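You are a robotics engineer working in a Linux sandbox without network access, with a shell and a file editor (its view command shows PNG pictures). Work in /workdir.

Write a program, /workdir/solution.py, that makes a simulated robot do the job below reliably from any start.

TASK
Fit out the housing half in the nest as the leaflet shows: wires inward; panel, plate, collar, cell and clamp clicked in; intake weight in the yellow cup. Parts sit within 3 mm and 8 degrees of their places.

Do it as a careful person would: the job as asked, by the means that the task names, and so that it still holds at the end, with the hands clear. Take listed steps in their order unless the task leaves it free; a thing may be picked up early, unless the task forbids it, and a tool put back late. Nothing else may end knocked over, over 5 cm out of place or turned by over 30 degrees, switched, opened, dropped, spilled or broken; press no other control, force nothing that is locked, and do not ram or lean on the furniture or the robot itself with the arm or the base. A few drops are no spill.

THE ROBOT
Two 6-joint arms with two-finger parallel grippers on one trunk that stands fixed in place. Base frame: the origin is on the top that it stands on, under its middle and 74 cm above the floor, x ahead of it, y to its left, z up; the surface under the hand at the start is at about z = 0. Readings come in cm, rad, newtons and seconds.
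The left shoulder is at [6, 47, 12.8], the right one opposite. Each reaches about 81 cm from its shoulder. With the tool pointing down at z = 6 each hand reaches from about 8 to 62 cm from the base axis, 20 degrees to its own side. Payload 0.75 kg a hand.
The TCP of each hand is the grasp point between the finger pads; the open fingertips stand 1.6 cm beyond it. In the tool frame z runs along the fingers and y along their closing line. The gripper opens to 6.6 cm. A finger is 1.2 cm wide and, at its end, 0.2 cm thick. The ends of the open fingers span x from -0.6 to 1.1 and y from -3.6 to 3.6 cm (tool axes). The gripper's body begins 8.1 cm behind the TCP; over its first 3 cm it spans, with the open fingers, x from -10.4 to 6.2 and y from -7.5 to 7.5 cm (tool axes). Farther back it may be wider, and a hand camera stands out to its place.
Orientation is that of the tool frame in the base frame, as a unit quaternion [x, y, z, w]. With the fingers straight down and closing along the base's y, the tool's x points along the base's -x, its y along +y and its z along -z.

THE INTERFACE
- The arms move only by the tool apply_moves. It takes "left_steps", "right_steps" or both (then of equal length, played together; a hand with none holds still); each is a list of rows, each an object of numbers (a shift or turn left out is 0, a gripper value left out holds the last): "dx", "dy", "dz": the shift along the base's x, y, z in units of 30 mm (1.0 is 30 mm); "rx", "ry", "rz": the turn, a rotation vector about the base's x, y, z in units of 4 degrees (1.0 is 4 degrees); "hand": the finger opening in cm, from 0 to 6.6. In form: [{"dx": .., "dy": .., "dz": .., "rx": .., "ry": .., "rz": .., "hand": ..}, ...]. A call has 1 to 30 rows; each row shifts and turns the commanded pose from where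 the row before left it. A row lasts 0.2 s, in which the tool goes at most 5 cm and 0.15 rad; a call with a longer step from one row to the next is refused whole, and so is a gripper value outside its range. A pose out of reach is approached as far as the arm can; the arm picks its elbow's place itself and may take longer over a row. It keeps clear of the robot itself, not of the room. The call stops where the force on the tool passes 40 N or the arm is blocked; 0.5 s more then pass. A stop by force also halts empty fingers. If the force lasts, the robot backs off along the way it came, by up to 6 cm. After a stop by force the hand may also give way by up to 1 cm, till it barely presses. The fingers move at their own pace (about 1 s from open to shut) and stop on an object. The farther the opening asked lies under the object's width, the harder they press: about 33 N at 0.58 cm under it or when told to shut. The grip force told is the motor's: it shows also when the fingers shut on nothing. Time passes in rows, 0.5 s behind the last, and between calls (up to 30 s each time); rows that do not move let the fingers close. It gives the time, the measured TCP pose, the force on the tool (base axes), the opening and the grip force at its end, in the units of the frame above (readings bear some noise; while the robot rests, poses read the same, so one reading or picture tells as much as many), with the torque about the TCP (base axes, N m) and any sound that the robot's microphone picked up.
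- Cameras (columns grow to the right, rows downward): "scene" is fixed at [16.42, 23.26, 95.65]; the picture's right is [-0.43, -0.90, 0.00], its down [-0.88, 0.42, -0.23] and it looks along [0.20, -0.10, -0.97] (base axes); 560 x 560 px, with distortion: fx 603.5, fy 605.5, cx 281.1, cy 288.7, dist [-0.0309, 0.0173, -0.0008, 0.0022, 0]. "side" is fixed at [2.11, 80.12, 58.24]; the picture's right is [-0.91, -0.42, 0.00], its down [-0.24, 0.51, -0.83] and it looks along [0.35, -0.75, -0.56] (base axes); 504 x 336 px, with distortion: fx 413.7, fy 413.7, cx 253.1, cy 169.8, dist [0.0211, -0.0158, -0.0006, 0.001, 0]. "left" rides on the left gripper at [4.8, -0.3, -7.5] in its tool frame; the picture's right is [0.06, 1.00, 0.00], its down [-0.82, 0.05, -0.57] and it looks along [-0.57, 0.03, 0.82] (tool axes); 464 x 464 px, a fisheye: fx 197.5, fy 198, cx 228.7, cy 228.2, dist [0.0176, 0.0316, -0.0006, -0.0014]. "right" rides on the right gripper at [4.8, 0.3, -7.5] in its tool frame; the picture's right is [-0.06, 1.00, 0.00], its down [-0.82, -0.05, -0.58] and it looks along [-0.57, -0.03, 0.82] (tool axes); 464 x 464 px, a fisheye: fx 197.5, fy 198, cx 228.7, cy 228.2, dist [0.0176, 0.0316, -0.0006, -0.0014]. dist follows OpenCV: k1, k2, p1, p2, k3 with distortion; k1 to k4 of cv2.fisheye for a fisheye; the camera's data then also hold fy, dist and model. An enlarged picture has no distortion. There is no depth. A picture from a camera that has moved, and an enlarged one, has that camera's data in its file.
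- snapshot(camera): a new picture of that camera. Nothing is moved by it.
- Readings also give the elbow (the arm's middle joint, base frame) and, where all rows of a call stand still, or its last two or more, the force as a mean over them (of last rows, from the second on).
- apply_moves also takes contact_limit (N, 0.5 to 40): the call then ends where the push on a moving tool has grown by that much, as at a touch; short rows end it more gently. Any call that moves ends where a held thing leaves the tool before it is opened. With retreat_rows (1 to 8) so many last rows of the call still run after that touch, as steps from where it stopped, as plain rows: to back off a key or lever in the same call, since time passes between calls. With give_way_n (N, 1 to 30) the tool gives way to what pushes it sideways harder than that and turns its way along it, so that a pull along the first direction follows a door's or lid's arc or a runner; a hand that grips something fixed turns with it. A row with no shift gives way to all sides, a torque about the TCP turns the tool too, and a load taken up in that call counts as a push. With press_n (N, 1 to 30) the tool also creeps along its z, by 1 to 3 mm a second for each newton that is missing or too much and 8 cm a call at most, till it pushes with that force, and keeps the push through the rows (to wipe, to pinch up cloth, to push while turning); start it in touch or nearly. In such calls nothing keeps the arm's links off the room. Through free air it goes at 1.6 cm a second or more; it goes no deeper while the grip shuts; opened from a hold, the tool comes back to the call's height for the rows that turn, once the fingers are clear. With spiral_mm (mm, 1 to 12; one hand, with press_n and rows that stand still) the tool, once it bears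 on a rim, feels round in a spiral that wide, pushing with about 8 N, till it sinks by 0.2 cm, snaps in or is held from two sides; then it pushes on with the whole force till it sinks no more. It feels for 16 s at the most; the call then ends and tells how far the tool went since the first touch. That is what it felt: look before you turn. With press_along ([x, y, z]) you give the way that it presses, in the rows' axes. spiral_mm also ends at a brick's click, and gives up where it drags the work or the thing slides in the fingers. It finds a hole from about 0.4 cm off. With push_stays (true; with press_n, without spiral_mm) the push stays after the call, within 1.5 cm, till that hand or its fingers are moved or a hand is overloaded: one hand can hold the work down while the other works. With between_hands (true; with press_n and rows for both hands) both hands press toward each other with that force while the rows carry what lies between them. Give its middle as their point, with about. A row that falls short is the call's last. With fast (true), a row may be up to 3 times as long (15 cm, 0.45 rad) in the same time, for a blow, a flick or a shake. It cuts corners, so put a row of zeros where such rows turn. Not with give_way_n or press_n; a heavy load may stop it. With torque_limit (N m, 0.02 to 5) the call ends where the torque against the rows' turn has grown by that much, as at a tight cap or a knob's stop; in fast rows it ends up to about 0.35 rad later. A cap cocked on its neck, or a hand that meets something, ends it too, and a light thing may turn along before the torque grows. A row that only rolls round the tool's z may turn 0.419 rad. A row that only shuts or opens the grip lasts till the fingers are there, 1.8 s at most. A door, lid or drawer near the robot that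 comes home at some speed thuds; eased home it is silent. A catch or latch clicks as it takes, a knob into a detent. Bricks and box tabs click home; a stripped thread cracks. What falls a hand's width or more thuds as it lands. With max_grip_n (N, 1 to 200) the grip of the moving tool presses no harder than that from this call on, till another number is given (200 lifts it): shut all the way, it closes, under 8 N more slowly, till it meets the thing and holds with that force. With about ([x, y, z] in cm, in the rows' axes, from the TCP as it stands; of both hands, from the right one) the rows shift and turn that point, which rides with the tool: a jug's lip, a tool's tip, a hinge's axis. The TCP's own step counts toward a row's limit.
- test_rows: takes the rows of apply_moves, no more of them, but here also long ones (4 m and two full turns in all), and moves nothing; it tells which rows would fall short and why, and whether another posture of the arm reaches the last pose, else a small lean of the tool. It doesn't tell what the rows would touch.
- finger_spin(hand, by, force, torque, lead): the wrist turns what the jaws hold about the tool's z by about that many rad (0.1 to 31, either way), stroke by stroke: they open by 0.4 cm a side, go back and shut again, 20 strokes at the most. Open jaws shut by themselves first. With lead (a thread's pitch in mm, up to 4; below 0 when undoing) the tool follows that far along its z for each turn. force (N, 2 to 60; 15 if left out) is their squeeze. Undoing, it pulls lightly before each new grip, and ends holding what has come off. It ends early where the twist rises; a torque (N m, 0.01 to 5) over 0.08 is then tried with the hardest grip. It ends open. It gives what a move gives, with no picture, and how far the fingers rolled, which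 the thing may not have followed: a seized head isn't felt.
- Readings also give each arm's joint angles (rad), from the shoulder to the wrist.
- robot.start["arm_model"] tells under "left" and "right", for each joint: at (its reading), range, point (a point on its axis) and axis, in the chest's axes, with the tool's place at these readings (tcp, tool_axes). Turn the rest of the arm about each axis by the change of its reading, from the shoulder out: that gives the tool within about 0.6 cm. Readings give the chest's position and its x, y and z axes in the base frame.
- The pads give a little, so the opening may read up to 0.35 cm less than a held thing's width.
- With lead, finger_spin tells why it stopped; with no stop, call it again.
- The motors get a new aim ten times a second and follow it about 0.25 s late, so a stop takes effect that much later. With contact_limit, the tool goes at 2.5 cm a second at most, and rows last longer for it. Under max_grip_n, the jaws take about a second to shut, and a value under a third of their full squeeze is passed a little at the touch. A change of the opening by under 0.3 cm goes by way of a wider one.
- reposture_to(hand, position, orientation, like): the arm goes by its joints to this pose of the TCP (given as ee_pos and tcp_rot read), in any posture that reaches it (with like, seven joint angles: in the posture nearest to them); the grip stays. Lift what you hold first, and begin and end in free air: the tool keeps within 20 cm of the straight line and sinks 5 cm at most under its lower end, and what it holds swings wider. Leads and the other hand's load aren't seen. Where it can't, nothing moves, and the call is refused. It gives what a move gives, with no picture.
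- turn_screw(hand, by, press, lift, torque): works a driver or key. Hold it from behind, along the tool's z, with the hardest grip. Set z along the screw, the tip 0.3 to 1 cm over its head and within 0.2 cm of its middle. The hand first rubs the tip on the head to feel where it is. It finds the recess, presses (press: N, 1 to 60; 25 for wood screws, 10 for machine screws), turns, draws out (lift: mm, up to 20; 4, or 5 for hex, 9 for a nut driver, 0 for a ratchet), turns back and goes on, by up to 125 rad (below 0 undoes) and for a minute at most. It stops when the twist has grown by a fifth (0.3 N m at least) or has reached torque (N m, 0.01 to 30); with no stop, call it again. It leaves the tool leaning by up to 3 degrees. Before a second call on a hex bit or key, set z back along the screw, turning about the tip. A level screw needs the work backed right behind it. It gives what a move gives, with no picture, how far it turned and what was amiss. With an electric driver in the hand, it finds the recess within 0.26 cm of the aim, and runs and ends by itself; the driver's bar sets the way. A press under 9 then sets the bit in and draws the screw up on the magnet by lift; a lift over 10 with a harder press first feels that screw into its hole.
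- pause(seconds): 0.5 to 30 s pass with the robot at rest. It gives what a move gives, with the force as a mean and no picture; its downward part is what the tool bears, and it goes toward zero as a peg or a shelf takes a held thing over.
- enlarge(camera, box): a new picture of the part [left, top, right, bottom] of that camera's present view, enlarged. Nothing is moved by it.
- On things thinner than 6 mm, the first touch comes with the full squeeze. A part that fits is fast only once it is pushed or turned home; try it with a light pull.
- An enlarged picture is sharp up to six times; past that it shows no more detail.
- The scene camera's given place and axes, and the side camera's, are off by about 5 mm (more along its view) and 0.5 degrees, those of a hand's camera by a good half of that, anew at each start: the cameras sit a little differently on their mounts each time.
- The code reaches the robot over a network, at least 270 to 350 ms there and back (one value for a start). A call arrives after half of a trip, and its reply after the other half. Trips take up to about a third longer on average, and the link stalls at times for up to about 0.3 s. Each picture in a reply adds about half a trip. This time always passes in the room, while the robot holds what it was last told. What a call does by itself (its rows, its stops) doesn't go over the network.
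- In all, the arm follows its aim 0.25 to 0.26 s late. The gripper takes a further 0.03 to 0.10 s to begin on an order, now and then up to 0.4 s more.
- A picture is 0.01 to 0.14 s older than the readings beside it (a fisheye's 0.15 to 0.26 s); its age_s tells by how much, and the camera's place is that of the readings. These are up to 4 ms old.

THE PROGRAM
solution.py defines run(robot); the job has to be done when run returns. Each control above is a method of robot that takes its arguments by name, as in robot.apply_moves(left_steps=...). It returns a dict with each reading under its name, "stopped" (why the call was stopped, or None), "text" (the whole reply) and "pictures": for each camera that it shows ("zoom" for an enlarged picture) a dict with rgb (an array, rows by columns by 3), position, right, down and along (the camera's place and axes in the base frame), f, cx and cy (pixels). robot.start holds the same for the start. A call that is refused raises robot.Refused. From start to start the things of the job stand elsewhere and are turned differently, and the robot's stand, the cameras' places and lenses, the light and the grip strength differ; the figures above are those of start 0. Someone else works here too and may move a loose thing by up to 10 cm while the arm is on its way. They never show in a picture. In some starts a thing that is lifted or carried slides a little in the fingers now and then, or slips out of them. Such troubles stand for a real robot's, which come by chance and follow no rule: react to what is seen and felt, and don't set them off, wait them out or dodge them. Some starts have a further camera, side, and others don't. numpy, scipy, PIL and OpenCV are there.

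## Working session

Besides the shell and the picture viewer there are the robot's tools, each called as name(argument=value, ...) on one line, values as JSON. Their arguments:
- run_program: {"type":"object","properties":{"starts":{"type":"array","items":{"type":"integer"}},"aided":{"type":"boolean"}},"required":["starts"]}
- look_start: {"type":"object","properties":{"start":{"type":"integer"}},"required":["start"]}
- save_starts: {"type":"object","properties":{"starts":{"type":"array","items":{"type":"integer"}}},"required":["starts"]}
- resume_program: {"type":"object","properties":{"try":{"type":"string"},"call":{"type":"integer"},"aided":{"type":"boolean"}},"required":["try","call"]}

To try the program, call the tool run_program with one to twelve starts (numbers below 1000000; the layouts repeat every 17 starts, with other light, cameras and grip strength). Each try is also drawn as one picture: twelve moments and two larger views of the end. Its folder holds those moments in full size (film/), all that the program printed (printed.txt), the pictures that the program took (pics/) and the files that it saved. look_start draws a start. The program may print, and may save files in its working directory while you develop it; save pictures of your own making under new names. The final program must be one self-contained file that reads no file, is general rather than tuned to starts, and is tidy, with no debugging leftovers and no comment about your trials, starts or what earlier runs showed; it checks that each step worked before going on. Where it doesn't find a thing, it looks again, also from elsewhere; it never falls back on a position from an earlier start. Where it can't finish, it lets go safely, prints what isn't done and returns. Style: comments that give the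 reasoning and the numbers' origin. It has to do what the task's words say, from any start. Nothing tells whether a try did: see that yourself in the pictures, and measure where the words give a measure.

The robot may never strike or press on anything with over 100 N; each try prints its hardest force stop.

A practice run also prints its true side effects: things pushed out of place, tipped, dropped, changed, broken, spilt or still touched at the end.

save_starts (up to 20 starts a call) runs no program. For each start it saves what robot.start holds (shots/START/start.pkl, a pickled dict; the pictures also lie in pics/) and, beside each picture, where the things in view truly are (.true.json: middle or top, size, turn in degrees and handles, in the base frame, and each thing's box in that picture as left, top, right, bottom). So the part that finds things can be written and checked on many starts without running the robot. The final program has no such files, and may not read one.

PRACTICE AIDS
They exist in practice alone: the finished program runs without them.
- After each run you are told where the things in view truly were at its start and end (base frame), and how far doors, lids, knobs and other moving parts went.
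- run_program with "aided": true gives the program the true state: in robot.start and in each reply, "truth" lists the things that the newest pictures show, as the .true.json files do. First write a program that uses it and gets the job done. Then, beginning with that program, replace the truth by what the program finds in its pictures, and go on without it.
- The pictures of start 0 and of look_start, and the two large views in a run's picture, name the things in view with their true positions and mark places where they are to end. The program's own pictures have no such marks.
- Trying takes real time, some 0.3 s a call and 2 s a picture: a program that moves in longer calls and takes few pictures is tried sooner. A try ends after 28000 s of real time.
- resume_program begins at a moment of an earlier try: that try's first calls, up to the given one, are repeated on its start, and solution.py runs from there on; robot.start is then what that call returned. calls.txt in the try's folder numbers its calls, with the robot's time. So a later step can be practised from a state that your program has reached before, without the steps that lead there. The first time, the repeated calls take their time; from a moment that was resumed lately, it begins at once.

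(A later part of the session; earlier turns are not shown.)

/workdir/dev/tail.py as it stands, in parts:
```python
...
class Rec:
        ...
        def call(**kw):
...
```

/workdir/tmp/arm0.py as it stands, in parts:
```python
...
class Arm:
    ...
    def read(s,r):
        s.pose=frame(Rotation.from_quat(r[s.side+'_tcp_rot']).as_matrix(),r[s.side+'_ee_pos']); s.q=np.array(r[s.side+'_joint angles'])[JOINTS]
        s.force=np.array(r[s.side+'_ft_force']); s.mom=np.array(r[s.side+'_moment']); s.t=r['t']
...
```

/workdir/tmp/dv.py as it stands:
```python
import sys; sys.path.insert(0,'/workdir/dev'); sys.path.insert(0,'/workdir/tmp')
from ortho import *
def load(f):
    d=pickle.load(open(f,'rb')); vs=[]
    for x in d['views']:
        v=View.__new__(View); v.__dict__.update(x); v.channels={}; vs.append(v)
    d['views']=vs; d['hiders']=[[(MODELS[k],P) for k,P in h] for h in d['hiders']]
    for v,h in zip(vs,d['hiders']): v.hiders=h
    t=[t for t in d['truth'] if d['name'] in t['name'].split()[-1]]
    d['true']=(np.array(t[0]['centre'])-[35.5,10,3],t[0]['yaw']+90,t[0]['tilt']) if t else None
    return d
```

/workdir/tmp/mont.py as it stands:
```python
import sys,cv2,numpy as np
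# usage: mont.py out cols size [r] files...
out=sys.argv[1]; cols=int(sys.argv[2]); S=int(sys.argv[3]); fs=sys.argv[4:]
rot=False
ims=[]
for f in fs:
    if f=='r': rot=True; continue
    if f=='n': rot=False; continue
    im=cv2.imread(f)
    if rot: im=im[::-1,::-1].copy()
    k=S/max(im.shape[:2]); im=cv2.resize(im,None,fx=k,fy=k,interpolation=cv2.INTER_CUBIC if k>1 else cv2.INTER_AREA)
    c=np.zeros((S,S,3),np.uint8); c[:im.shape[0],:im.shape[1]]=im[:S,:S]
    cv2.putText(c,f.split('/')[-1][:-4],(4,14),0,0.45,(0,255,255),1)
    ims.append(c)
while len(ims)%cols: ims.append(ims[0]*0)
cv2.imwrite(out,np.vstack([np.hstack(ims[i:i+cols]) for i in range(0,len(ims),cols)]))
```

```bash
cd /workdir && cat src/g_job.py dev/tail.py tmp/main.py
```

```text
# ---------------------------------------------------------------- the job
# The table beside the board, where the housing came from, is free for standing the clamp up.
SPARE = shift(-7, 21, TABLE)


class Job(Hands):
    """The leaflet's steps. Each can be taken up again from whatever state a mishap has left."""

    def begin(self):
        """Find the nest, and let each hand learn its camera's place and its own error over the bare board."""
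        self.park(self.right)
        self.park(self.left)
        self.find_nest()
        self.find('housing')
        for arm, y in ((self.right, -9), (self.left, -3)):
            arm.move(hand(-9, 2 * y + 15 * (arm is self.left), 20), hand(-9, y, 6.5), speed=15, wobble=1.3)
            self.calibrate(arm)
            self.look(arm)
            if arm is self.right:
                self.park(arm)
        self.withdraw(self.left)

    def homes(self, name):
        """Where a part can be put to be taken afresh, each with a cost."""
        if name == 'clamp':
            return [(cost, SPARE @ shift(z=height) @ turn('ZX', (yaw, tilt))) for yaw in range(-180, 180, 30)
                    for cost, height, tilt in ((0, .9, 0), (8, .8, 90), (8, .8, -90))]
        if name == 'pump':
            return [(abs(roll) / 5, CRADLES[name] @ turn('y', roll)) for roll in (0, -30, 30, -60, 60)]
        return [(0, CRADLES[name])]

    def handy(self, name):
        """Whether a part lies so that it can be taken with its usual hold."""
        pose, hold = self.poses[name], USUAL[name]
        if name in ('pump', 'collar'):
            # Both hands have to fit, and the tube must not be strained.
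            cm, degrees = apart(pose, CRADLES[name])
            return cm < 1.2 and degrees < 16
        tool = pose @ hold.grip
        return (pose[2, 2] > np.cos(np.radians(25)) and room(self.relief(name), tool, hold.width + 1.4) > .05
                and self.left.reaches(tool) and self.left.reaches(shift(z=4.5) @ tool))

    def present(self, name):
        """Find a part if it is not known, and put it back the right way up if it lies awkwardly."""
        for _ in range(4):
            if name not in self.poses:
                self.find(name)
            pose = self.poses[name]
            if name in ('cell', 'collar'):
                # Round, so any side may count as the top.
                self.poses[name] = pose @ turn('x', -np.degrees(np.arctan2(pose[2, 1], pose[2, 2])))
            if name == 'clamp' and abs(heading(pose)) > 90:
                # Alike from both ends, so the nearer way round will do.
                self.poses[name] = pose @ turn('z', 180)
            if self.handy(name):
                return
            self.shift_part(name, self.homes(name))
        raise Trouble(f'the {name} will not lie so that it can be taken')

    def fetch(self, arm, name, *heights):
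        if arm.held != name:
            self.present(name)
            for other in self.arms:
                if other is not arm and not other.held:
                    self.park(other)
            self.pick(arm, name, USUAL[name], *heights)

    def click(self, arm):
        """A part snaps in under some 5 N; the second push is for one that rubs."""
        name = arm.held
        for newtons in (9, 14):
            if not arm.snapped:
                arm.press(self.over(arm, 0), newtons)
        if not arm.snapped:
            raise Trouble(f'the {name} did not click in')
        self.inside.add(name)
        self.let_go(arm)

    def housing_sits(self, pose):
        """Barrel and handle are within 2.5 mm of their places, and no corner rides on a stop."""
        points = np.array([(0, 0, 0), (-6, 0, 0), (0, -10, 0), (0, 10, 0), (-13, 8, 0)])
        off = put(pose, points) - points
        return np.linalg.norm(off[:2, :2], axis=1).max() < .25 and off[:, 2].max() < .35

    def check_housing(self):
        """A look from the left hand, which leaves the housing's height open."""
        arm = self.left
        if distance(arm.pose, shift(-3)) > 16:
            arm.move(hand(-5, 3, 7, -40), speed=12)
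        self.level.discard('housing')
        self.see(arm, 'housing')
        if self.housing_sits(self.poses['housing']):
            self.expect('housing', levelled(self.poses['housing'], 0))
        return 'housing' in self.level

    def seat_housing(self):
        """A push can drive the light housing up the stops' chamfers, so this is done again after each part."""
        arm = self.left
        if not arm.held:
            if 'housing' not in self.poses:
                self.find('housing')
            near = distance(self.poses['housing'], PLACES['housing']) < 1.5
            if near and self.check_housing():
                return
            self.pick(arm, 'housing', USUAL['housing'], (4, 2.5) if near else (8, 2.5), 2.5)
        cm, degrees = apart(arm.pose @ arm.in_hand, PLACES['housing'])
        if cm < 1 and degrees < 4:
            self.carry([arm], .6, [.6], [.4])
            self.bring([arm], (.3,))
        else:
            self.carry([arm], 4.5, [4.5], [3])
            self.bring([arm], (2.2, 1.5), .15)
        arm.move(self.over(arm, 0), speed=3, wobble=1)
        self.let_go(arm, 2)
        self.poses['housing'] = self.last['housing']
        if not self.check_housing():
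            raise Trouble('the housing does not sit in the nest')

    def seat(self, name, clear, way, heights, *looks):
        arm = self.left
        if name not in self.inside:
            self.fetch(arm, name, *looks)
            self.carry([arm], clear, *way)
            if name in PALE:
                # The way ends outside the housing, over the brown board, where a slide in the fingers shows.
                self.see(arm, name)
                arm.move(self.over(arm, way[-1][0]), self.over(arm, 2), speed=6, wobble=1.3)
            self.bring([arm], heights)
            self.click(arm)

    def seat_cell(self):
        self.seat('cell', 4, ([4], [2.5]), (1.6, .8))

    def seat_collar(self):
        """A short tube ties the collar to the pump, so a hand takes each and they travel together."""
        left, right = self.arms
        if 'collar' not in self.inside:
            if not (left.held and right.held):
                for arm in self.arms:
                    if arm.held:
                        self.put_back(arm)
                self.present('pump')
                self.present('collar')
                self.fetch(left, 'pump')
                right.move(shift(0, -14, 11) @ CRADLES['collar'] @ USUAL['collar'].grip, speed=15)
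                self.pick(right, 'collar', USUAL['collar'])
            self.forget('weight')
            self.carry(self.arms, 5, [5], [2.8])
            self.bring(self.arms, (1.8, .9))
            self.click(right)
        if right.pose[1, 3] > -20:
            right.move(shift(0, -10, 8) @ right.pose)
        self.park(right)

    def lay(self, name, cm, gap):
        """A part that does not click is looked at, and lifted into its place again till it lies this near to it."""
        arm = self.left
        for _ in range(3):
            if name in self.poses:
                self.see(arm, name)
            else:
                self.find(name)
            pose = self.poses[name]
            if name == 'weight':
                pose = self.poses[name] = pose @ turn('y', np.degrees(np.arctan2(pose[2, 0], pose[2, 2])))
            if (np.array(apart(pose, self.place(name))) < [cm, 6]).all():
                return
            arm = self.shift_part(name, [(0, self.place(name))], gap)
            self.expect(name, self.place(name))
        raise Trouble(f'the {name} does not lie in its place')

    def seat_pump(self):
        """The fingers don't fit into the pump's box, so it is let go 6 mm over its bed."""
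        arm = self.left
        if 'pump' not in self.inside:
            if arm.held:
                self.bring([arm], (.6,))
                self.let_go(arm)
                self.expect('pump', self.place('pump'))
            self.lay('pump', .28, .6)
            self.forget('pump')
            self.inside.add('pump')

    def seat_clamp(self):
        self.seat('clamp', 6, ([6], [3.2]), (2.2, 1), (6, 2.5))

    def seat_weight(self):
        """Its tube is so bent that the weight has come down in the cup along with the collar, as a rule."""
        arm = self.left
        self.expect('weight', PLACES['weight'])
        arm.move(shift(z=2) @ arm.pose, shift(z=4) @ PLACES['weight'] @ USUAL['weight'].grip, wobble=1.3, gap=4)
        self.lay('weight', .22, .1)
        self.park(self.right)

    def seat_panel(self):
        """The lamp's wires lie behind the pump's cradle and would catch on its horns. The panel rises as the cell's
        wires slacken, and goes 2.5 cm too far, so that they are drawn over the horns and come down by the housing."""
        self.seat('panel', 3.2, ([7, 7], [9, 2], [7, -2.5, 2], [3, -2.5, 2]), (1, .5))

    def seat_plate(self):
        self.seat('plate', 3.5, ([3.5, 0, -2.3],), (1, .5))

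    def put_back(self, arm):
        """Return the held part to where it can be taken afresh. The light collar cannot drag the pump far."""
        name, pose = arm.held, arm.pose @ arm.in_hand
        if arm.goal is not None:
            self.set_down(arm, arm.goal)
        elif name == 'collar' and distance(pose, CRADLES[name]) > 3.5:
            self.lower(arm)
        else:
            self.set_down(arm, SPARE @ shift(z=.9) if name == 'clamp' else CRADLES[name])
        self.forget(name)

    def recover(self, again):
        """After a mishap, see what is still in the fingers. One that has failed twice is put back, for a new hold."""
        for arm in self.arms:
            if arm.held:
                arm.fingers(0)
                if not arm.grips():
                    # What has fallen may have dragged its partner along.
                    if arm.held in ('pump', 'collar'):
                        self.forget('pump')
                        self.forget('collar')
                    self.let_go(arm)
            elif arm.pose[2, 3] < 4:
                self.withdraw(arm)
        for arm in self.arms:
            stays = arm.held == 'housing' or arm.held == 'pump' and 'collar' in self.inside
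            if arm.held and (arm.goal is not None or again % 2 == 0 and not stays):
                self.put_back(arm)

    def faults(self):
        """The things that are not in their places, as the scene camera shows it. They are marked to be done anew."""
        seen = self.survey()
        self.poses['housing'], share = seen['housing']
        wrong = set() if share > SEEN and self.housing_sits(self.poses['housing']) else {'housing'}
        for name in ORDER[1:]:
            pose, share = seen.get(name, (np.eye(4), 0))
            cm, degrees = apart(pose, self.place(name))
            if share < (SEEN if name == 'weight' else .6) or cm > .27 or degrees > 7:
                wrong.add(name)
                if name in self.inside:
                    self.inside.remove(name)
                    self.last[name] = self.place(name)
        return [name for name in ORDER if name in wrong]

    def finish(self):
        """Leave nothing in the fingers, and the hands clear."""
        for arm in self.arms[::-1]:
            if arm.held:
                self.lower(arm)
        for arm in self.arms[::-1]:
            self.park(arm)


ORDER = 'housing', 'cell', 'collar', 'pump', 'clamp', 'weight', 'panel', 'plate'
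STEPS = dict(housing=[Job.seat_housing], cell=[Job.seat_cell, Job.seat_housing], collar=[Job.seat_collar],
             pump=[Job.seat_pump, Job.seat_housing], clamp=[Job.seat_clamp, Job.seat_housing], weight=[Job.seat_weight],
             panel=[Job.seat_panel], plate=[Job.seat_plate])
ATTEMPTS = 6


def attempt(job, step):
    for again in range(ATTEMPTS):
        try:
            if again:
                job.recover(again)
            step(job)
            return True
        except (Trouble, job.robot.Refused) as trouble:
            print(step.__name__, trouble)
    return False


def work(job):
    """Returns what is left undone."""
    undone = list(ORDER)
    if attempt(job, Job.begin):
        for _ in range(3):
            while undone:
                if not all(attempt(job, step) for step in STEPS[undone[0]]):
                    return undone
                undone.pop(0)
            undone = job.faults()
            if not undone:
                break
    return undone


def run(robot):
    job = Job(robot)
    undone = work(job)
    attempt(job, Job.finish)
    print('Not done: ' + ', '.join(undone) if undone else 'Done.')
# ---- dev harness: records replies, logs fits
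import pickle, copy, time, sys, os
np.set_printoptions(precision=2,suppress=True,linewidth=200)
def show(T): return np.r_[T[:3,3],Rotation.from_matrix(T[:3,:3]).as_euler('xyz',degrees=True)].round(2)
LOG=[]; FITS=[]; N=[0]
def say(*a):
    LOG.append(f'{N[0]:3d} '+' '.join(str(x) for x in a))
def strip(r):
    r=dict(r); r['pictures']={k:{kk:vv for kk,vv in p.items() if kk!='rgb'} for k,p in (r.get('pictures') or {}).items()}; return r
class Rec:
    def __init__(s,robot): s.r=robot; s.start=robot.start; s.Refused=robot.Refused; s.calls=[('start',{},strip(robot.start))]
    def __getattr__(s,name):
        def call(**kw):
            N[0]+=1
            try: r=getattr(s.r,name)(**kw)
            except s.Refused as e: say('REFUSED',e); s.calls.append((name,kw,str(e))); raise
            s.calls.append((name,kw,strip(r)))
            if name not in('snapshot','enlarge'):
                extra=[l for l in r['text'].split('\n') if l.strip() and not l.startswith(('t:','left_','right_','chest','left joints allow','right joints allow'))]
                if extra or r['stopped']: say('TEXT',r['stopped'],' | '.join(extra)[:300])
            return r
        return call
_fit=fit
def fit(views,poses,freedoms,reaches,moves=None):
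    m=_fit(views,poses,freedoms,reaches,moves)
    FITS.append((N[0],','.join(list(f.names)[0] for f in freedoms),[copy.copy(v) for v in views],dict(m.poses)) if 'REPLAY' in globals() else 0)
    back=inv(m.poses['nest']) if len(poses)>1 and 'nest' in poses else np.eye(4); out=[]
    for f,v in zip(freedoms,m.moves):
        n='nest' if 'nest' in f.names else list(f.names)[0]
        out.append(f"{n} {m.shares[n]:.2f}/{m.counts[n]} "+str(np.r_[v[:3],np.degrees(v[3:])].round(2) if n in('nest','finger') else show(back@m.poses[n])))
    say('fit',len(FITS)-1,f'v{len(views)}',' | '.join(out))
    return m
_settle=settle
def settle(goals,*a,**k):
    n=N[0]; _settle(goals,*a,**k); say('settle',N[0]-n,*[step_between(g,s.pose)[:3] for s,g in goals.items()])
_fingers=Arm.fingers
def fingers(s,gap,**k):
    _fingers(s,gap,**k); say('fingers',s.side,round(gap,2),'->',s.gap,'tip',show(s.pose@TIP@DOWN))
Arm.fingers=fingers
_run=run
_print=print
def print(*a): say('PRINT',*a); 'REPLAY' in globals() or _print(*a)
def run(robot):
    rec=Rec(robot) if 'REPLAY' not in globals() else robot
    try: main(rec)
    except Exception:
        import traceback; say(traceback.format_exc()); _print(traceback.format_exc()[-300:])
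    finally:
        if 'REPLAY' not in globals():
            pickle.dump(rec.calls,open('calls.pkl','wb')); open('log.txt','w').write('\n'.join(LOG)+'\n')

def peek(j,*points,r=5):
    for p in points: j.scene(np.array(p,float),r)

_press=Arm.press
def press(s,goal,newtons,*a,**k):
    r=_press(s,goal,newtons,*a,**k); say('press',newtons,s.snapped,'off',step_between(goal,s.pose)[:3],'F',s.force); return r
Arm.press=press
def watch(j,P=None,r=7):
    if P is None:
        j.right.move(hand(-2,-32,22,yaw=85,lean=-20),hand(0,-21,12,yaw=85,lean=-25),speed=15,wobble=1); j.rv=j.right.picture(); j.rv.pose=j.right.pose@j.right.mount; return
    j.right.picture(box_round(j.rv,np.array(P,float),r))

JOBS=[]
_init=Job.__init__
def init(s,r): _init(s,r); JOBS.append(s)
Job.__init__=init

def save_state(j,k):
    if 'REPLAY' in globals(): return
    def clean(d): return {a:b for a,b in d.items() if a not in('robot','left','right','arms','wide','rv','near')}
    wide=copy.copy(j.wide); wide.channels={}; wide.hiders=[]
    pickle.dump((k,N[0],clean(j.__dict__),[clean(a.__dict__) for a in j.arms],wide.__dict__),open(f'state_{N[0]}.pkl','wb'))
def load_state(robot,path):
    k,n,d,arms,wide=pickle.load(open(path,'rb')); N[0]=n
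    j=Job.__new__(Job); j.__dict__.update(d); j.robot=robot; j.arms=[]
    for a in arms:
        arm=Arm.__new__(Arm); arm.__dict__.update(a); arm.robot=robot; j.arms.append(arm)
    j.left,j.right=j.arms=tuple(j.arms); j.wide=View.__new__(View); j.wide.__dict__.update(wide)
    if 'REPLAY' not in globals(): open('first','w').write(str(n))
    return j,k
_attempt=attempt
def attempt(j,step):
    say('STEP',step.__name__); ok=_attempt(j,step)
    if ok and step.__name__ not in('seat_housing','finish'): save_state(j,step.__name__)
    return ok
_faults=Job.faults
def faults(j):
    r=_faults(j); print('faults',r); return r
Job.faults=faults
def whole(robot,tries=None):
    global ATTEMPTS; ATTEMPTS=tries or ATTEMPTS
    try: _run(robot)
    finally:
        j=JOBS[-1]; j.scene(); peek(j,(-2,-9,0),(0,5,0),r=8)
def rest(j,names):
    try:
        for n in names:
            if not all(attempt(j,s) for s in STEPS[n]): break
        else: j.faults()
    finally:
        attempt(j,Job.finish); j.scene(); peek(j,(-2,-9,0),(0,5,0),r=8)

# induced slips: DROPS[name] = list of path lengths (cm) into a carry
DROPS={}; CARRY=[0]
_carry=Hands.carry
def carry(j,arms,*a):
    CARRY[0]=all(x.goal is None for x in arms)
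    try: _carry(j,arms,*a)
    finally: CARRY[0]=0
Hands.carry=carry
_drive=drive
def drive(routes,gap=None,**o):
    for arm,aims in routes.items():
        if CARRY[0] and DROPS.get(arm.held):
            run=np.cumsum([np.linalg.norm((b-a)[:3,3]) for a,b in zip([arm.aim]+aims,aims)])
            k=np.searchsorted(run,DROPS[arm.held][0])
            if k<len(aims)-18*(len(aims)>20):
                DROPS[arm.held].pop(0); name=arm.held
                _drive({a:r[:k+1] for a,r in routes.items()},gap,**o); at=arm.pose@arm.in_hand
                _drive({arm:[arm.aim]*2},arm.gap+.5); r=arm.robot.pause(seconds=.5)
                t=[t for t in r.get('truth') or [] if name in t['name'].split()[-2:]]
                print('DROP',name,'from',show(at)[:3].round(1),*[f"to {(np.array(x['centre'])-[35.5,10,3]).round(1)} {x['yaw']+90:.0f} t{x['tilt']}" for x in t[:1]])
                raise Trouble('induced')
            DROPS[arm.held][0]-=run[-1]
    _drive(routes,gap,**o)
_plan=Hands.plan
def plan(j,name,goals):
    say('plan',name,show(j.poses[name])); pickle.dump((name,j.poses,j.inside,goals),open(f'plan_{N[0]}.pkl','wb')) if 'REPLAY' not in globals() else 0
    arm,hold,goal=_plan(j,name,goals); a,b=j.poses[name]@hold.grip,goal@hold.grip
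    say('plan',arm.side,hold.width,'tip',(hold.grip@TIP)[:3,3].round(1),'slant',round(slant(a)),round(slant(b)),'goal',show(goal).round(0)); return arm,hold,goal
Hands.plan=plan
def rng_of(robot): return np.random.default_rng(int(abs(robot.start['left_ee_pos'][0])*100+abs(robot.start['pictures']['scene']['position'][0])*1000))
def main(robot):
    rng=rng_of(robot)
    for n,far in dict(panel=22,plate=14).items(): DROPS[n]=[rng.uniform(1.5,far)]
    n=rng.choice(['cell','clamp']); DROPS[n]=[rng.uniform(1.5,20)]
    whole(robot,4)
```

```bash
cd /workdir && cp -r src src_v4 && ls && cat S LL R && ls runs 2>/dev/null | tail -20; ls tries 2>/dev/null | tail -20
```

```text
L
LL
R
S
build.py
dev
pics
runs
shots
solution.py
src
src_v1
src_v2
src_v3
src_v4
start0
tmp
#!/bin/bash
# S run_prefix : short summary of each run
for d in /workdir/runs/$1*; do echo "== $(basename $d) $(tail -1 $d/calls.txt | cut -c1-14)"; grep -E "PRINT|press .* False|REFUSED|Error|TEXT| plan " $d/log.txt | grep -vE "heard: snap|None stops so|induced|TEXT stopped" | sed 's/  */ /g; s/\[ /[/g; s/ \]/]/g; s/PRINT //' | cut -c1-130; n=$(tail -1 $d/calls.txt | cut -d' ' -f1); python3 /workdir/tmp/tr.py $(basename $d) housing,cell,pump,collar,clamp,weight,panel,plate $((n-2)) 9999 | sed 's/ [0-9]*:/ /' | tr '\n' ';'; echo; done
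#!/bin/bash
# LL run from to : compact log
d=$(ls -d /workdir/runs/$1 2>/dev/null || ls -d /workdir/runs/$1* | head -1)
/workdir/L $2 $d | awk -v n=${3:-9999} '$1<=n' | grep -v " v1 housing" | sed 's/ | nest \([0-9.]*\)\/.*/ n\1/; s/housing \([0-9.]*\)\/[0-9]* \[\([-0-9.]* [-0-9.]*\) [-0-9.]* [-0-9.]* [-0-9.]* \([-0-9.]*\)\] |/h\1[\2 \3]/; s/; the commanded pose.*//' | cut -c1-140
#!/bin/bash
python3 /workdir/dev/replay.py "$@"
026_start15
026_start16
026_start2
026_start7
027_start4
028_start4
029_start0
029_start16
029_start5
029_start6
029_start7
029_start9
030_start1
030_start10
030_start11
030_start12
030_start2
030_start3
030_start4
030_start8
```

```bash
cd /workdir && cat dev/replay.py 2>/dev/null | head -120; ls dev tmp
```

```text
"""replay.py run_folder [--new] fit_ids... : replays a run offline (with the code it used, or the present solution.py) and draws fits"""
import sys; sys.path.insert(0,'/workdir/dev')
from util import *
def replay(run,new=False,upto=None):
    calls=pickle.load(open(run+'/calls.pkl','rb'))
    g={'__name__':'sol','REPLAY':1}; exec(compile(open('/workdir/solution.py' if new else run+'/solution.py').read(),'sol','exec'),g)
    files=sorted((f for f in glob.glob(run+'/pics/*.png') if '/000_' not in f),key=lambda f:int(f.split('/')[-1].split('_')[0]))
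    pc=[i for i,c in enumerate(calls) if i and not isinstance(c[2],str) and c[2]['pictures']]; where=dict(zip(pc,files)); g['WHERE']=where
    def fill(i,r):
        r=dict(r); r['pictures']={k:dict(p) for k,p in r['pictures'].items()}
        for k,p in r['pictures'].items(): p['rgb']=cv2.imread(where[i] if i else f'{run}/pics/000_{k}.png')[:,:,::-1].copy()
        return r
    class Refused(Exception): pass
    class Stop(BaseException): pass
    class R:
        replay=True; start=fill(0,calls[0][2])
        def __getattr__(s,name):
            if name=='Refused': return Refused
            if name=='calls': return [(0,0,calls[min(g['N'][0],len(calls)-1)][2])]
            def call(**kw):
                g['N'][0]+=1; i=g['N'][0]
                if i>=len(calls) or calls[i][0]!=name or (upto is not None and len(g['FITS'])>upto): raise Stop
                if isinstance(calls[i][2],str): raise Refused(calls[i][2])
                return fill(i,calls[i][2])
            return call
    try: g['run'](R())
    except Stop: pass
    return g
def draw(g,ids,S=1):
    ims=[]
    for i in ids:
        if i[0]=='c':
            im=cv2.imread(g['WHERE'][int(i[1:])])[::-1,::-1,::-1].copy(); cv2.putText(im,i,(4,14),0,.5,(255,255,0),1); ims.append(im); continue
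        i,_,k=str(i).partition('.'); n,name,views,things=g['FITS'][int(i)]
        for v in (views if not k else [views[int(k)]]):
            im=cv2.resize(v.rgb,None,fx=S,fy=S,interpolation=cv2.INTER_CUBIC); e=g['edges_of'](v,things,4)
            for u in (v.project(e.points)+.5)*S-.5: cv2.circle(im,(int(round(u[0]*16)),int(round(u[1]*16))),16,(255,0,255),-1,cv2.LINE_AA,4)
            im=im[::-1,::-1].copy(); cv2.putText(im,f'{i} {name} c{n}',(4,14),0,.5,(255,255,0),1); ims.append(im)
    montage('/workdir/tmp/m.png',ims,min(3,len(ims)),520)
if __name__=='__main__':
    a=sys.argv[2:]; new='--new' in a; ids=[x for x in a if x[0]!='-']
    run=sys.argv[1].rstrip('/'); run=sorted(glob.glob('/workdir/runs/*'))[-1] if run=='.' else sorted(glob.glob(f'/workdir/runs/{run}*'),key=len)[0]
    g=replay(run,new,max([int(x.split('.')[0]) for x in ids if x[0]!='c']+[-1]) if ids else None)
    if ids: draw(g,ids,2)
    if '--log' in a: print('\n'.join(g['LOG']))
dev:
ba.py
cam.py
edge.py
fit_finger.py
fit_house.py
fit_nest.py
fit_nest2.py
lib.py
m_house.py
m_nest.py
probe_lib.py
replay.py
tail.py
util.py

tmp:
a.png
arm0.py
b.png
c.png
drops.py
dv.py
exp1.py
exp2.py
exp3.py
f17.pkl
f18.pkl
hid.py
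hid2.py
house.pkl
jl.py
lay.py
lay0.png
lay1.png
lay2.png
m.png
m2.png
m3.png
main.py
mont.py
o1.py
o2.py
o3.py
ortho.py
ps.py
reach.py
res.py
solution_v1.py
sweep.py
t1.py
t2.py
t3.py
t4.py
t5.py
t6.py
t7.py
tf.py
ti.py
tp.py
tr.py
views.pkl
views2.pkl
wf.py
wire.py
zm.py
```

```bash
cd /workdir && ./S 030_start3; grep -n "seat_clamp\|v1 clamp" runs/030_start3/log.txt | cut -c1-150 | head -50; cat tmp/tr.py tmp/zm.py tmp/tp.py
```

```text
== 030_start3 197 639.9 s en
 37 seat_housing the housing does not sit in the nest
 98 seat_collar stopped in row 1 (left hand): the held thing left the tool; the commanded pose is now the measured one
186 seat_clamp the clamp is not in sight
188 seat_clamp the clamp is not in sight
191 seat_clamp the clamp is not in sight
194 seat_clamp the clamp is not in sight
194 Not done: clamp, weight, panel, plate
housing [-6.0 0.0 -1.0] 0 t0;cell [-9.9 8.2 -0.4] 0 t0;pump [-0.1 -0.3 0.0] -1 t1;collar [-2.5 -5.8 0.0] 1 t2;clamp [-20.6 15.1 -1.7] -17 t0;weight [-5.9 -13.7 -1.3] 182 t0;panel [11.1 9.4 0.0] -2 t2;plate [11.2 -9.5 0.0] 0 t1;
143:181 STEP seat_clamp
144:185 fit 90 v1 clamp 0.73/66 [-20.55  15.    -2.1    0.     0.   -16.83]
145:185 fit 91 v1 clamp 0.64/58 [-20.55  15.01  -2.1    0.     0.   -16.46]
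146:185 fit 92 v1 clamp 0.48/61 [-20.8   14.38  -2.2   90.    -0.03 163.16]
147:185 fit 93 v1 clamp 0.41/38 [-20.57  15.04  -2.1    0.     0.    -8.39]
148:185 fit 94 v1 clamp 0.48/61 [-20.8   14.38  -2.2   90.    -0.03 163.3 ]
149:186 fit 95 v1 clamp 0.22/20 [-32.58 -11.76  -2.1   -0.     0.    69.34]
150:186 fit 96 v1 clamp 0.24/22 [-32.6   -8.81  -2.1   -0.     0.   -67.21]
151:186 fit 97 v1 clamp 0.21/19 [-32.41  -9.22  -2.1   -0.    -0.   -62.31]
152:186 fit 98 v1 clamp 0.23/21 [-32.49 -11.62  -2.1    0.    -0.    77.63]
153:186 fit 99 v1 clamp 0.19/17 [-32.24 -10.24  -2.1   -0.    -0.   -79.65]
154:186 PRINT seat_clamp the clamp is not in sight
155:188 fit 100 v1 clamp 0.69/63 [-20.55  15.    -2.1    0.     0.   -16.85]
156:188 fit 101 v1 clamp 0.63/57 [-20.54  15.05  -2.1    0.     0.   -15.  ]
157:188 fit 102 v1 clamp 0.47/60 [-20.8   14.38  -2.2   90.    -0.03 163.11]
158:188 fit 103 v1 clamp 0.33/30 [-20.55  14.98  -2.1   -0.01   0.    -5.79]
159:188 fit 104 v1 clamp 0.47/60 [-20.8   14.38  -2.2   90.    -0.03 163.24]
160:188 PRINT seat_clamp the clamp is not in sight
161:190 fit 105 v1 clamp 0.68/62 [-20.55  15.    -2.1    0.     0.   -16.85]
162:190 fit 106 v1 clamp 0.62/56 [-20.54  15.02  -2.1    0.     0.   -16.08]
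163:190 fit 107 v1 clamp 0.48/61 [-20.8   14.38  -2.2   90.    -0.03 163.16]
164:190 fit 108 v1 clamp 0.41/38 [-20.58  15.04  -2.1    0.     0.    -8.33]
165:190 fit 109 v1 clamp 0.48/44 [-21.78  14.35  -2.1    0.    -0.    73.37]
166:191 fit 110 v1 clamp 0.17/15 [-32.44  -9.2   -2.1   -0.    -0.   -69.46]
167:191 fit 111 v1 clamp 0.19/17 [-32.55 -11.71  -2.1   -0.    -0.    70.29]
168:191 fit 112 v1 clamp 0.15/14 [-32.44 -11.52  -2.1   -0.     0.    78.6 ]
169:191 fit 113 v1 clamp 0.23/21 [-32.29  -9.95  -2.1    0.    -0.   -80.86]
170:191 fit 114 v1 clamp 0.23/21 [-32.43  -9.18  -2.1   -0.    -0.   -62.78]
171:191 PRINT seat_clamp the clamp is not in sight
172:193 fit 115 v1 clamp 0.70/64 [-20.55  15.01  -2.1    0.     0.   -16.85]
173:193 fit 116 v1 clamp 0.64/58 [-20.54  15.03  -2.1    0.     0.   -15.7 ]
174:193 fit 117 v1 clamp 0.48/61 [-20.8   14.38  -2.2   90.    -0.03 163.18]
175:193 fit 118 v1 clamp 0.48/44 [-21.78  14.35  -2.1   -0.    -0.    73.22]
176:193 fit 119 v1 clamp 0.39/36 [-20.56  15.04  -2.1    0.     0.    -8.62]
177:194 fit 120 v1 clamp 0.23/21 [-32.59 -11.77  -2.1   -0.    -0.    68.97]
178:194 fit 121 v1 clamp 0.19/17 [-32.48  -9.09  -2.1    0.     0.   -67.83]
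179:194 fit 122 v1 clamp 0.23/21 [-32.47  -9.09  -2.1    0.    -0.   -63.04]
180:194 fit 123 v1 clamp 0.20/18 [-32.27 -10.11  -2.1   -0.    -0.   -80.39]
181:194 fit 124 v1 clamp 0.20/18 [-32.42 -11.38  -2.1    0.     0.    79.  ]
182:194 PRINT seat_clamp the clamp is not in sight
"""tr.py run name [from to]: truth of a thing in the nest frame whenever it changes"""
import pickle,sys,glob,numpy as np
d=sorted(glob.glob('/workdir/runs/'+sys.argv[1]+'*'),key=lambda d:d.endswith(sys.argv[1]))[-1]
C=pickle.load(open(d+'/calls.pkl','rb')); a,b=(int(x) for x in sys.argv[3:5]) if len(sys.argv)>3 else (0,9999)
off=int(open(d+'/first').read()) if glob.glob(d+'/first') else 0
K=dict(housing='bare housing half',pump='leaded pump',weight='piped intake weight',panel='leaded switch panel',plate='leaded lamp plate',cell='leaded battery cell',collar='piped bottle collar',clamp='pump clamp')
for name in sys.argv[2].split(','):
    last=None; out=[]
    for i,(n,kw,r) in enumerate(C):
        if isinstance(r,str) or not a<=i+off<=b: continue
        for t in r.get('truth') or []:
            if t['name']==K[name]:
                s=f"{np.round(np.array(t['centre'])-[35.5,10,3],1).tolist()} {t['yaw']+90:.0f} t{t['tilt']}".replace(',','')
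                if s!=last: out.append(f'{i+off}:{s}')
                last=s
    print(name,' '.join(out))
"""zm.py run cols size [hand|scene|all] [first] [last]: montage of a run's zooms (the last ones)"""
import glob,json,subprocess,sys
d=sorted(glob.glob('/workdir/runs/'+(sys.argv[1] if sys.argv[1]!='.' else '')+'*'))[-1]
fs=sorted(glob.glob(d+'/pics/*zoom.png'),key=lambda f:int(f.split('/')[-1].split('_')[0])); kind=sys.argv[4]
def cam(f):
    j=json.load(open(f[:-4]+'.json')); return 'scene' if j['position'][2]>60 else 'hand'
fs=[f for f in fs if kind in('all',cam(f))]; a=int(sys.argv[5]); b=int(sys.argv[6]) if len(sys.argv)>6 else None
subprocess.run(['python3','/workdir/tmp/mont.py','/workdir/tmp/m.png',sys.argv[2],sys.argv[3]]+(['r'] if kind=='hand' else [])+fs[a:b])
"""offline test of handy() and plan()"""
from dv import *
st=pickle.load(open('/workdir/shots/3/start.pkl','rb'))
class Rb: start=st
def job():
    j=Job(Rb()); j.left.base=j.right.base=inv(shift(35.5,10,3))
    for n,p in dict(CRADLES,nest=np.eye(4),housing=np.eye(4)).items(): j.expect(n,p)
    return j
def P(x,y,z,rx=0,ry=0,rz=0): return shift(x,y,z)@turn('xyz',(rx,ry,rz))
def tryit(j,name,pose,goals=None):
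    j.poses[name]=pose; t=time.time()
    try:
        h=j.handy(name); arm,hold,goal=j.plan(name,goals or j.homes(name)); a,b=pose@hold.grip,goal@hold.grip
        print(name,show(pose).round(1),'handy',h,arm.side,hold.width,'tip',(inv(pose)@a@TIP)[:3,3].round(1),'slant',round(slant(a)),round(slant(b)),'lean',np.sign(a[2,0]),'room',round(room(j.relief(name),a,hold.width+1),2),'goal',show(goal).round(0),f'{time.time()-t:.1f}s')
    except Trouble as e: print(name,show(pose).round(1),'handy',h,e)
if __name__=='__main__':
    j=job()
    for n in ('cell','panel','plate','pump','collar'): print(n,j.handy(n),room(j.relief(n),CRADLES[n]@USUAL[n].grip,USUAL[n].width+1.4))
    for p in (P(-8.6,6.9,.2,0,-2,-2),P(5.4,4.2,-.3,0,-10,-127),P(1,7.2,0,0,-20,-1),P(0,6.5,-1.2,0,0,-80),P(2,0,-.5,0,0,-90),P(7,-1.5,-1.28,0,0,-20)): tryit(j,'cell',p)
    del j.poses['cell']; j.inside.add('cell')
    for p in (P(11.3,-1,-.1,-10,2,2),P(8,1,-.7,0,40,-112),P(0,.5,.3,5,20,5)): tryit(j,'pump',p)
    tryit(j,'pump',P(0,.5,0,0,10,0),[(0,PLACES['pump'])])
    j.poses['pump']=CRADLES['pump']
    for p in (P(8.8,-5.1,.3,0,15,-15),P(8,-7.8,-.7,0,0,30),P(7,-7,-1.1,0,85,0)): tryit(j,'collar',p)
    del j.poses['pump'],j.poses['collar']; j.inside|={'pump','collar'}; j.poses['weight']=PLACES['weight']
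    for p in (P(-7.7,21.6,-2.2,-90,0,-5),P(-20,9,-2.2,-90,0,-27),P(-20,9,-2.2,90,0,60),P(-7.5,7.8,-.1,71,0,-3),P(-10,-8,-1.2,90,0,30),P(0,7,-1,90,0,10)): tryit(j,'clamp',p)
    del j.poses['clamp']; j.inside.add('clamp')
    for p in (P(-5.6,-14.1,-1.27,0,0,4),P(-3.5,-13,-1.27,0,0,14)): tryit(j,'weight',p,[(0,PLACES['weight'])])
    j.poses['weight']=PLACES['weight']
    for p in (P(11,8.4,0,48),P(11,10.6,-.3,-50),P(11,7,-1.3,80),P(11,12,-1.7,-100),P(6.5,9,-1.6,-90),P(0,7,0,85,0,10)): tryit(j,'panel',p)
    del j.poses['panel']; j.inside.add('panel')
    for p in (P(11,-8.4,0,-48),P(11,-10.6,-.3,50),P(11,-12.2,-1.72,90),P(12,-6.8,-1.72,-90),P(6.8,-11,-1.72,90,0,20)): tryit(j,'plate',p)
```

```bash
cd /workdir && ./R 030_start3 90 91 c184 && grep -h "v1 clamp" runs/029*/log.txt runs/030*/log.txt | awk '$6+0>=0.5{print $6}' | sort | tr '\n' ' '
```

```text
0.51/73 0.54/52 0.62/56 0.63/57 0.64/58 0.64/58 0.66/88 0.67/92 0.68/62 0.69/63 0.70/64 0.73/108 0.73/66 0.85/78 0.85/78 0.85/86 0.86/76 0.86/76 0.86/87 0.86/92 0.86/92 0.88/87 0.88/87 0.89/88 0.90/96 0.91/90 0.91/90 0.91/97 0.92/91 0.92/98 0.93/99 0.94/101 0.94/102 0.94/102 0.94/102 0.95/103 0.95/88 0.96/90 0.99/107 0.99/107 0.99/113 0.99/113 0.99/113 0.99/113 0.99/146 1.00/116 1.00/126 1.00/128 1.00/148 
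```

View /workdir/tmp/m.png

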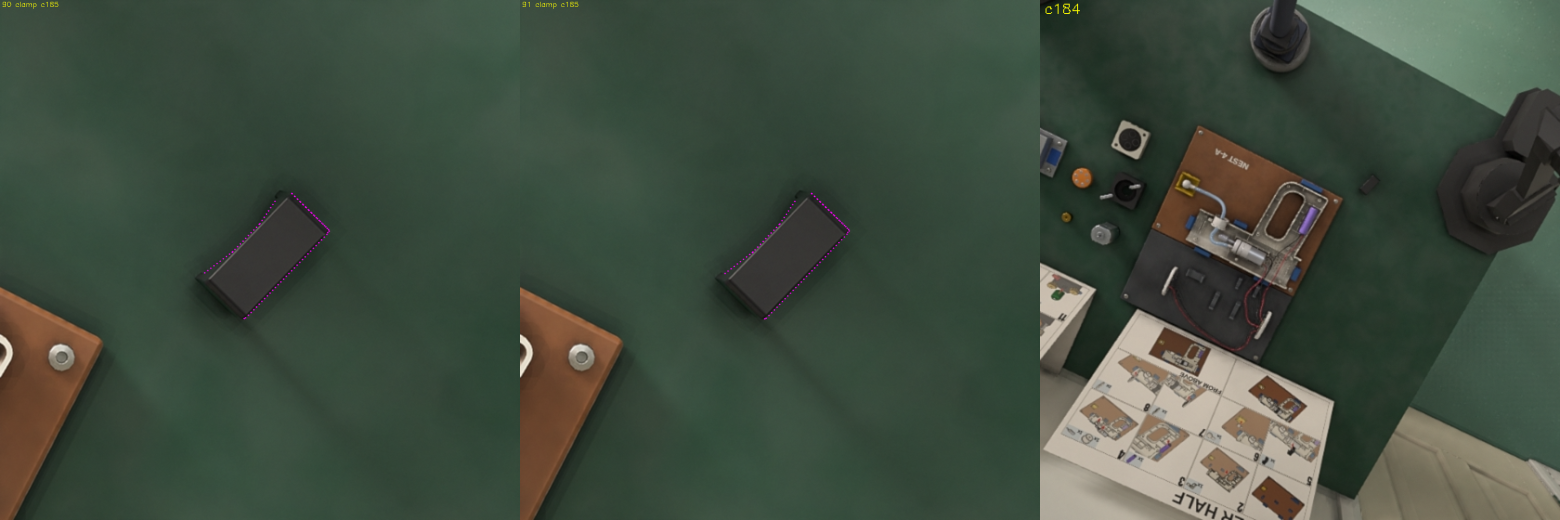

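```bash
cd /workdir && for s in 2 8 10; do echo == $s; awk '/STEP seat_panel/{f=1} f' runs/030_start$s/log.txt | grep -E "DROP|v3 panel|plan " | sed 's/  */ /g' | awk '!/v3/ || $6+0>.5' | cut -c1-110 | head -9; done; cat tmp/mont.py
```

```text
== 2
203 PRINT DROP panel from [1.4 9.7 8.7] to [ 2. 14.9 -2.6] 8 t90
216 fit 107 v3 panel 0.87/323 [ 2. 14.8 -2.6 93.4 1.57 -36.2 ]
216 fit 108 v3 panel 0.63/400 [ 2. 14.81 -2.61 -87.09 1.31 -36. ]
216 fit 109 v3 panel 0.67/249 [ 1.96 14.81 -2.44 100.01 3.33 -35.6 ]
216 fit 110 v3 panel 0.56/354 [ 2.03 14.84 -2.66 -94.34 0.67 -34.81]
216 fit 111 v3 panel 0.72/267 [ 2.02 14.83 -2.64 88.77 1.04 -35.56]
216 fit 115 v3 panel 0.75/271 [ 2.07 14.83 -2.86 116.22 3.77 -36.27]
216 plan panel [ 2. 14.8 -2.6 93.4 1.57 -36.2 ]
216 plan panel [ 2. 14.8 -2.6 93.4 1.57 -36.2 ]
== 8
180 PRINT DROP panel from [4.4 9.2 8.1] to [ 5.9 11.6 -1.6] 98 t90
193 fit 107 v3 panel 0.67/431 [ 5.91 11.58 -1.67 -88.22 -0.23 14.75]
193 fit 108 v3 panel 0.62/400 [ 5.9 11.56 -1.81 -95.17 -0.7 14.95]
193 fit 109 v3 panel 0.83/316 [ 5.92 11.59 -1.65 91.84 0.3 14.44]
193 fit 112 v3 panel 0.82/314 [ 5.92 11.59 -1.65 91.76 0.26 14.46]
193 fit 114 v3 panel 0.53/337 [ 5.93 11.6 -1.78 -110.73 0.88 16.37]
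193 fit 115 v3 panel 0.52/338 [ 5.94 11.56 -2.03 -90.4 -9.72 14.61]
193 fit 116 v3 panel 0.53/342 [ 5.92 11.55 -2. -95.49 -8.79 15.11]
193 plan panel [ 5.92 11.59 -1.65 91.84 0.3 14.44]
== 10
183 PRINT DROP panel from [6.3 9.3 7.2] to [ 6.8 13. -1.9] 180 t114
196 fit 99 v3 panel 0.55/350 [ 6.86 13.02 -2.04 -108.53 -0.23 -1.26]
196 fit 100 v3 panel 0.55/343 [ 6.84 12.94 -2.12 -116.22 -2.47 -1.37]
196 fit 101 v3 panel 0.69/257 [ 6.86 13.02 -2.04 72.36 -0.4 -0.9 ]
196 fit 102 v3 panel 0.76/277 [ 6.86 13.02 -2.04 58.06 -0.62 -0.66]
196 fit 107 v3 panel 0.67/249 [ 6.86 13.02 -2.02 72.12 -0.04 -1.53]
196 plan panel [ 6.86 13.02 -2.04 58.06 -0.62 -0.66]
196 plan left 5.64 tip [ 0. -0.2 -0.3] slant 23 35 goal [11. 9. -0. 0. 0. 0.]
229 fit 141 v3 panel 0.86/233 [11. 9.31 -0.11 6.87 3.58 1.15]
import sys,cv2,numpy as np
# usage: mont.py out cols size [r] files...
out=sys.argv[1]; cols=int(sys.argv[2]); S=int(sys.argv[3]); fs=sys.argv[4:]
rot=False
ims=[]
for f in fs:
    if f=='r': rot=True; continue
    if f=='n': rot=False; continue
    im=cv2.imread(f)
    if rot: im=im[::-1,::-1].copy()
    k=S/max(im.shape[:2]); im=cv2.resize(im,None,fx=k,fy=k,interpolation=cv2.INTER_CUBIC if k>1 else cv2.INTER_AREA)
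    c=np.zeros((S,S,3),np.uint8); c[:im.shape[0],:im.shape[1]]=im[:S,:S]
    cv2.putText(c,f.split('/')[-1][:-4],(4,14),0,0.45,(0,255,255),1)
    ims.append(c)
while len(ims)%cols: ims.append(ims[0]*0)
cv2.imwrite(out,np.vstack([np.hstack(ims[i:i+cols]) for i in range(0,len(ims),cols)]))
```

```bash
cd /workdir && cat > tmp/cp.py <<'E'
"""cp.py cols size run:call[,call..] ... : montage of the pictures of these calls"""
import sys,glob,pickle,subprocess
fs=[]
for a in sys.argv[3:]:
    run,calls=a.split(':'); d=sorted(glob.glob('/workdir/runs/'+run+'*'),key=len)[0]
    C=pickle.load(open(d+'/calls.pkl','rb')); off=int(open(d+'/first').read()) if glob.glob(d+'/first') else 0
    files=sorted((f for f in glob.glob(d+'/pics/*.png') if '/000_' not in f),key=lambda f:int(f.split('/')[-1].split('_')[0]))
    pc=[i+off for i,c in enumerate(C) if i and not isinstance(c[2],str) and c[2]['pictures']]; w=dict(zip(pc,files[-len(pc):]))
    for c in calls.split(','):
        c=int(c); k=pc[c] if c<0 else max(x for x in pc if x<=c); fs.append(w[k])
subprocess.run(['python3','/workdir/tmp/mont.py','/workdir/tmp/m.png',sys.argv[1],sys.argv[2],'r']+fs)
E
python3 tmp/cp.py 3 400 030_start2:210,213,216 030_start8:187,190,193 030_start10:190,193,196
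```

```text
(no output)
```

View /workdir/tmp/m.png

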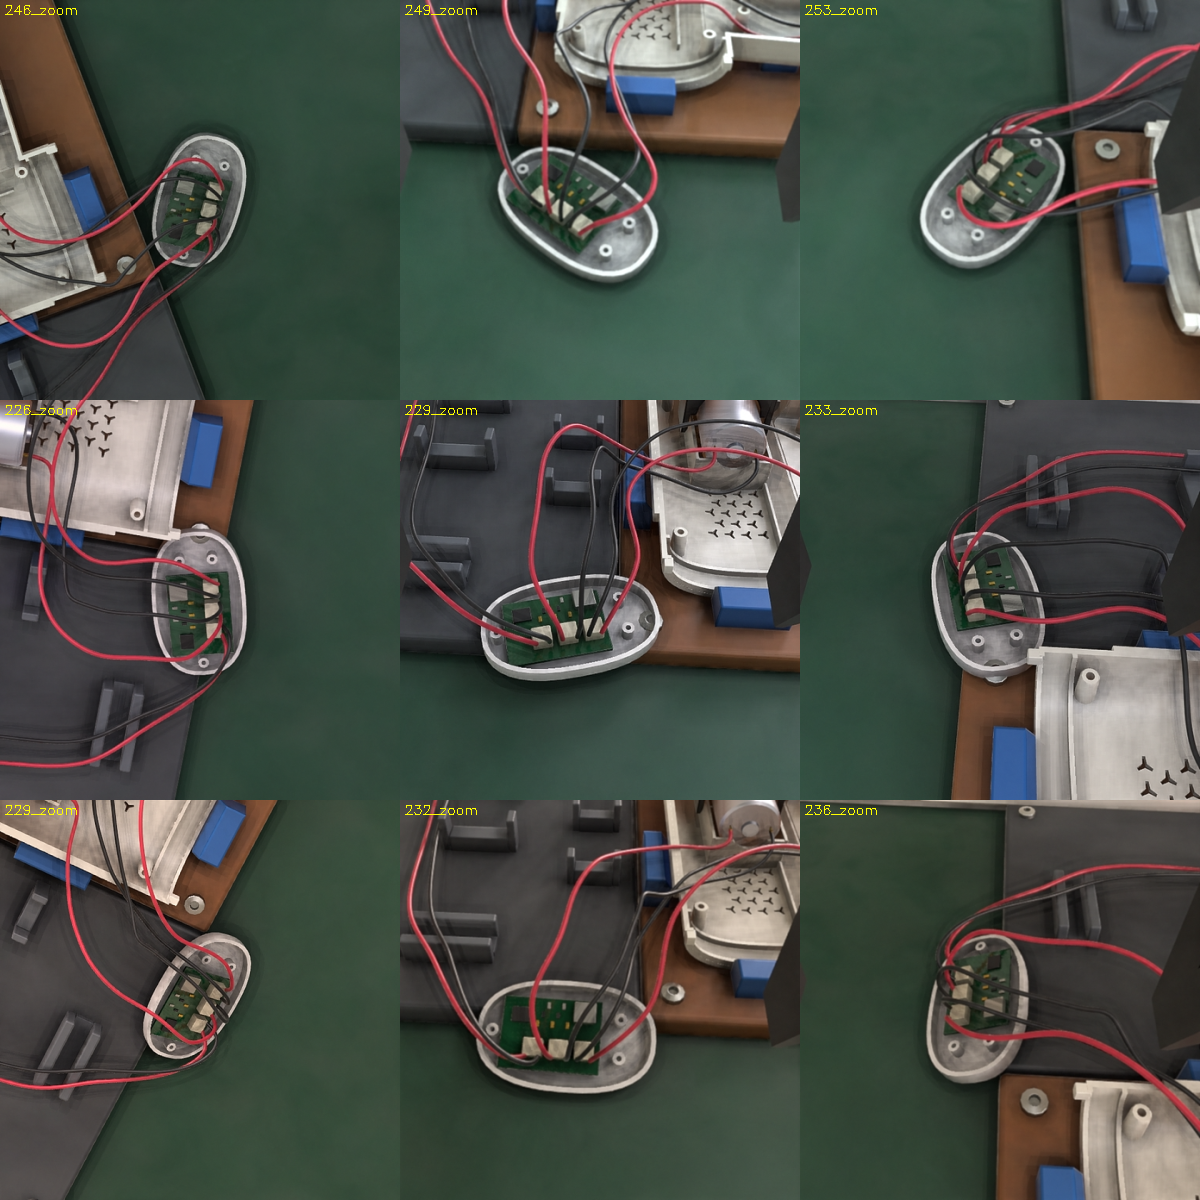

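```bash
cd /workdir && awk '/STEP seat_panel/{f=1} f' runs/029_start16/log.txt | grep -E "v2|STEP" | cut -c1-40 | tr '\n' ';'; ls pics | head; ls runs | head -30 | tr '\n' ' '
```

```text
002_start4 003_start1 004_start4 005_start0 005_start16 005_start9 006_start0 007_start2 007_start3 007_start5 007_start6 007_start7 007_start8 008_start2 008_start5 008_start7 009_start2 010_start2 011_start2 012_start0 013_start0 014_start0 015_start0 016_start0 017_start0 018_start0 019_start0 020_start0 021_start0 022_start0 
```

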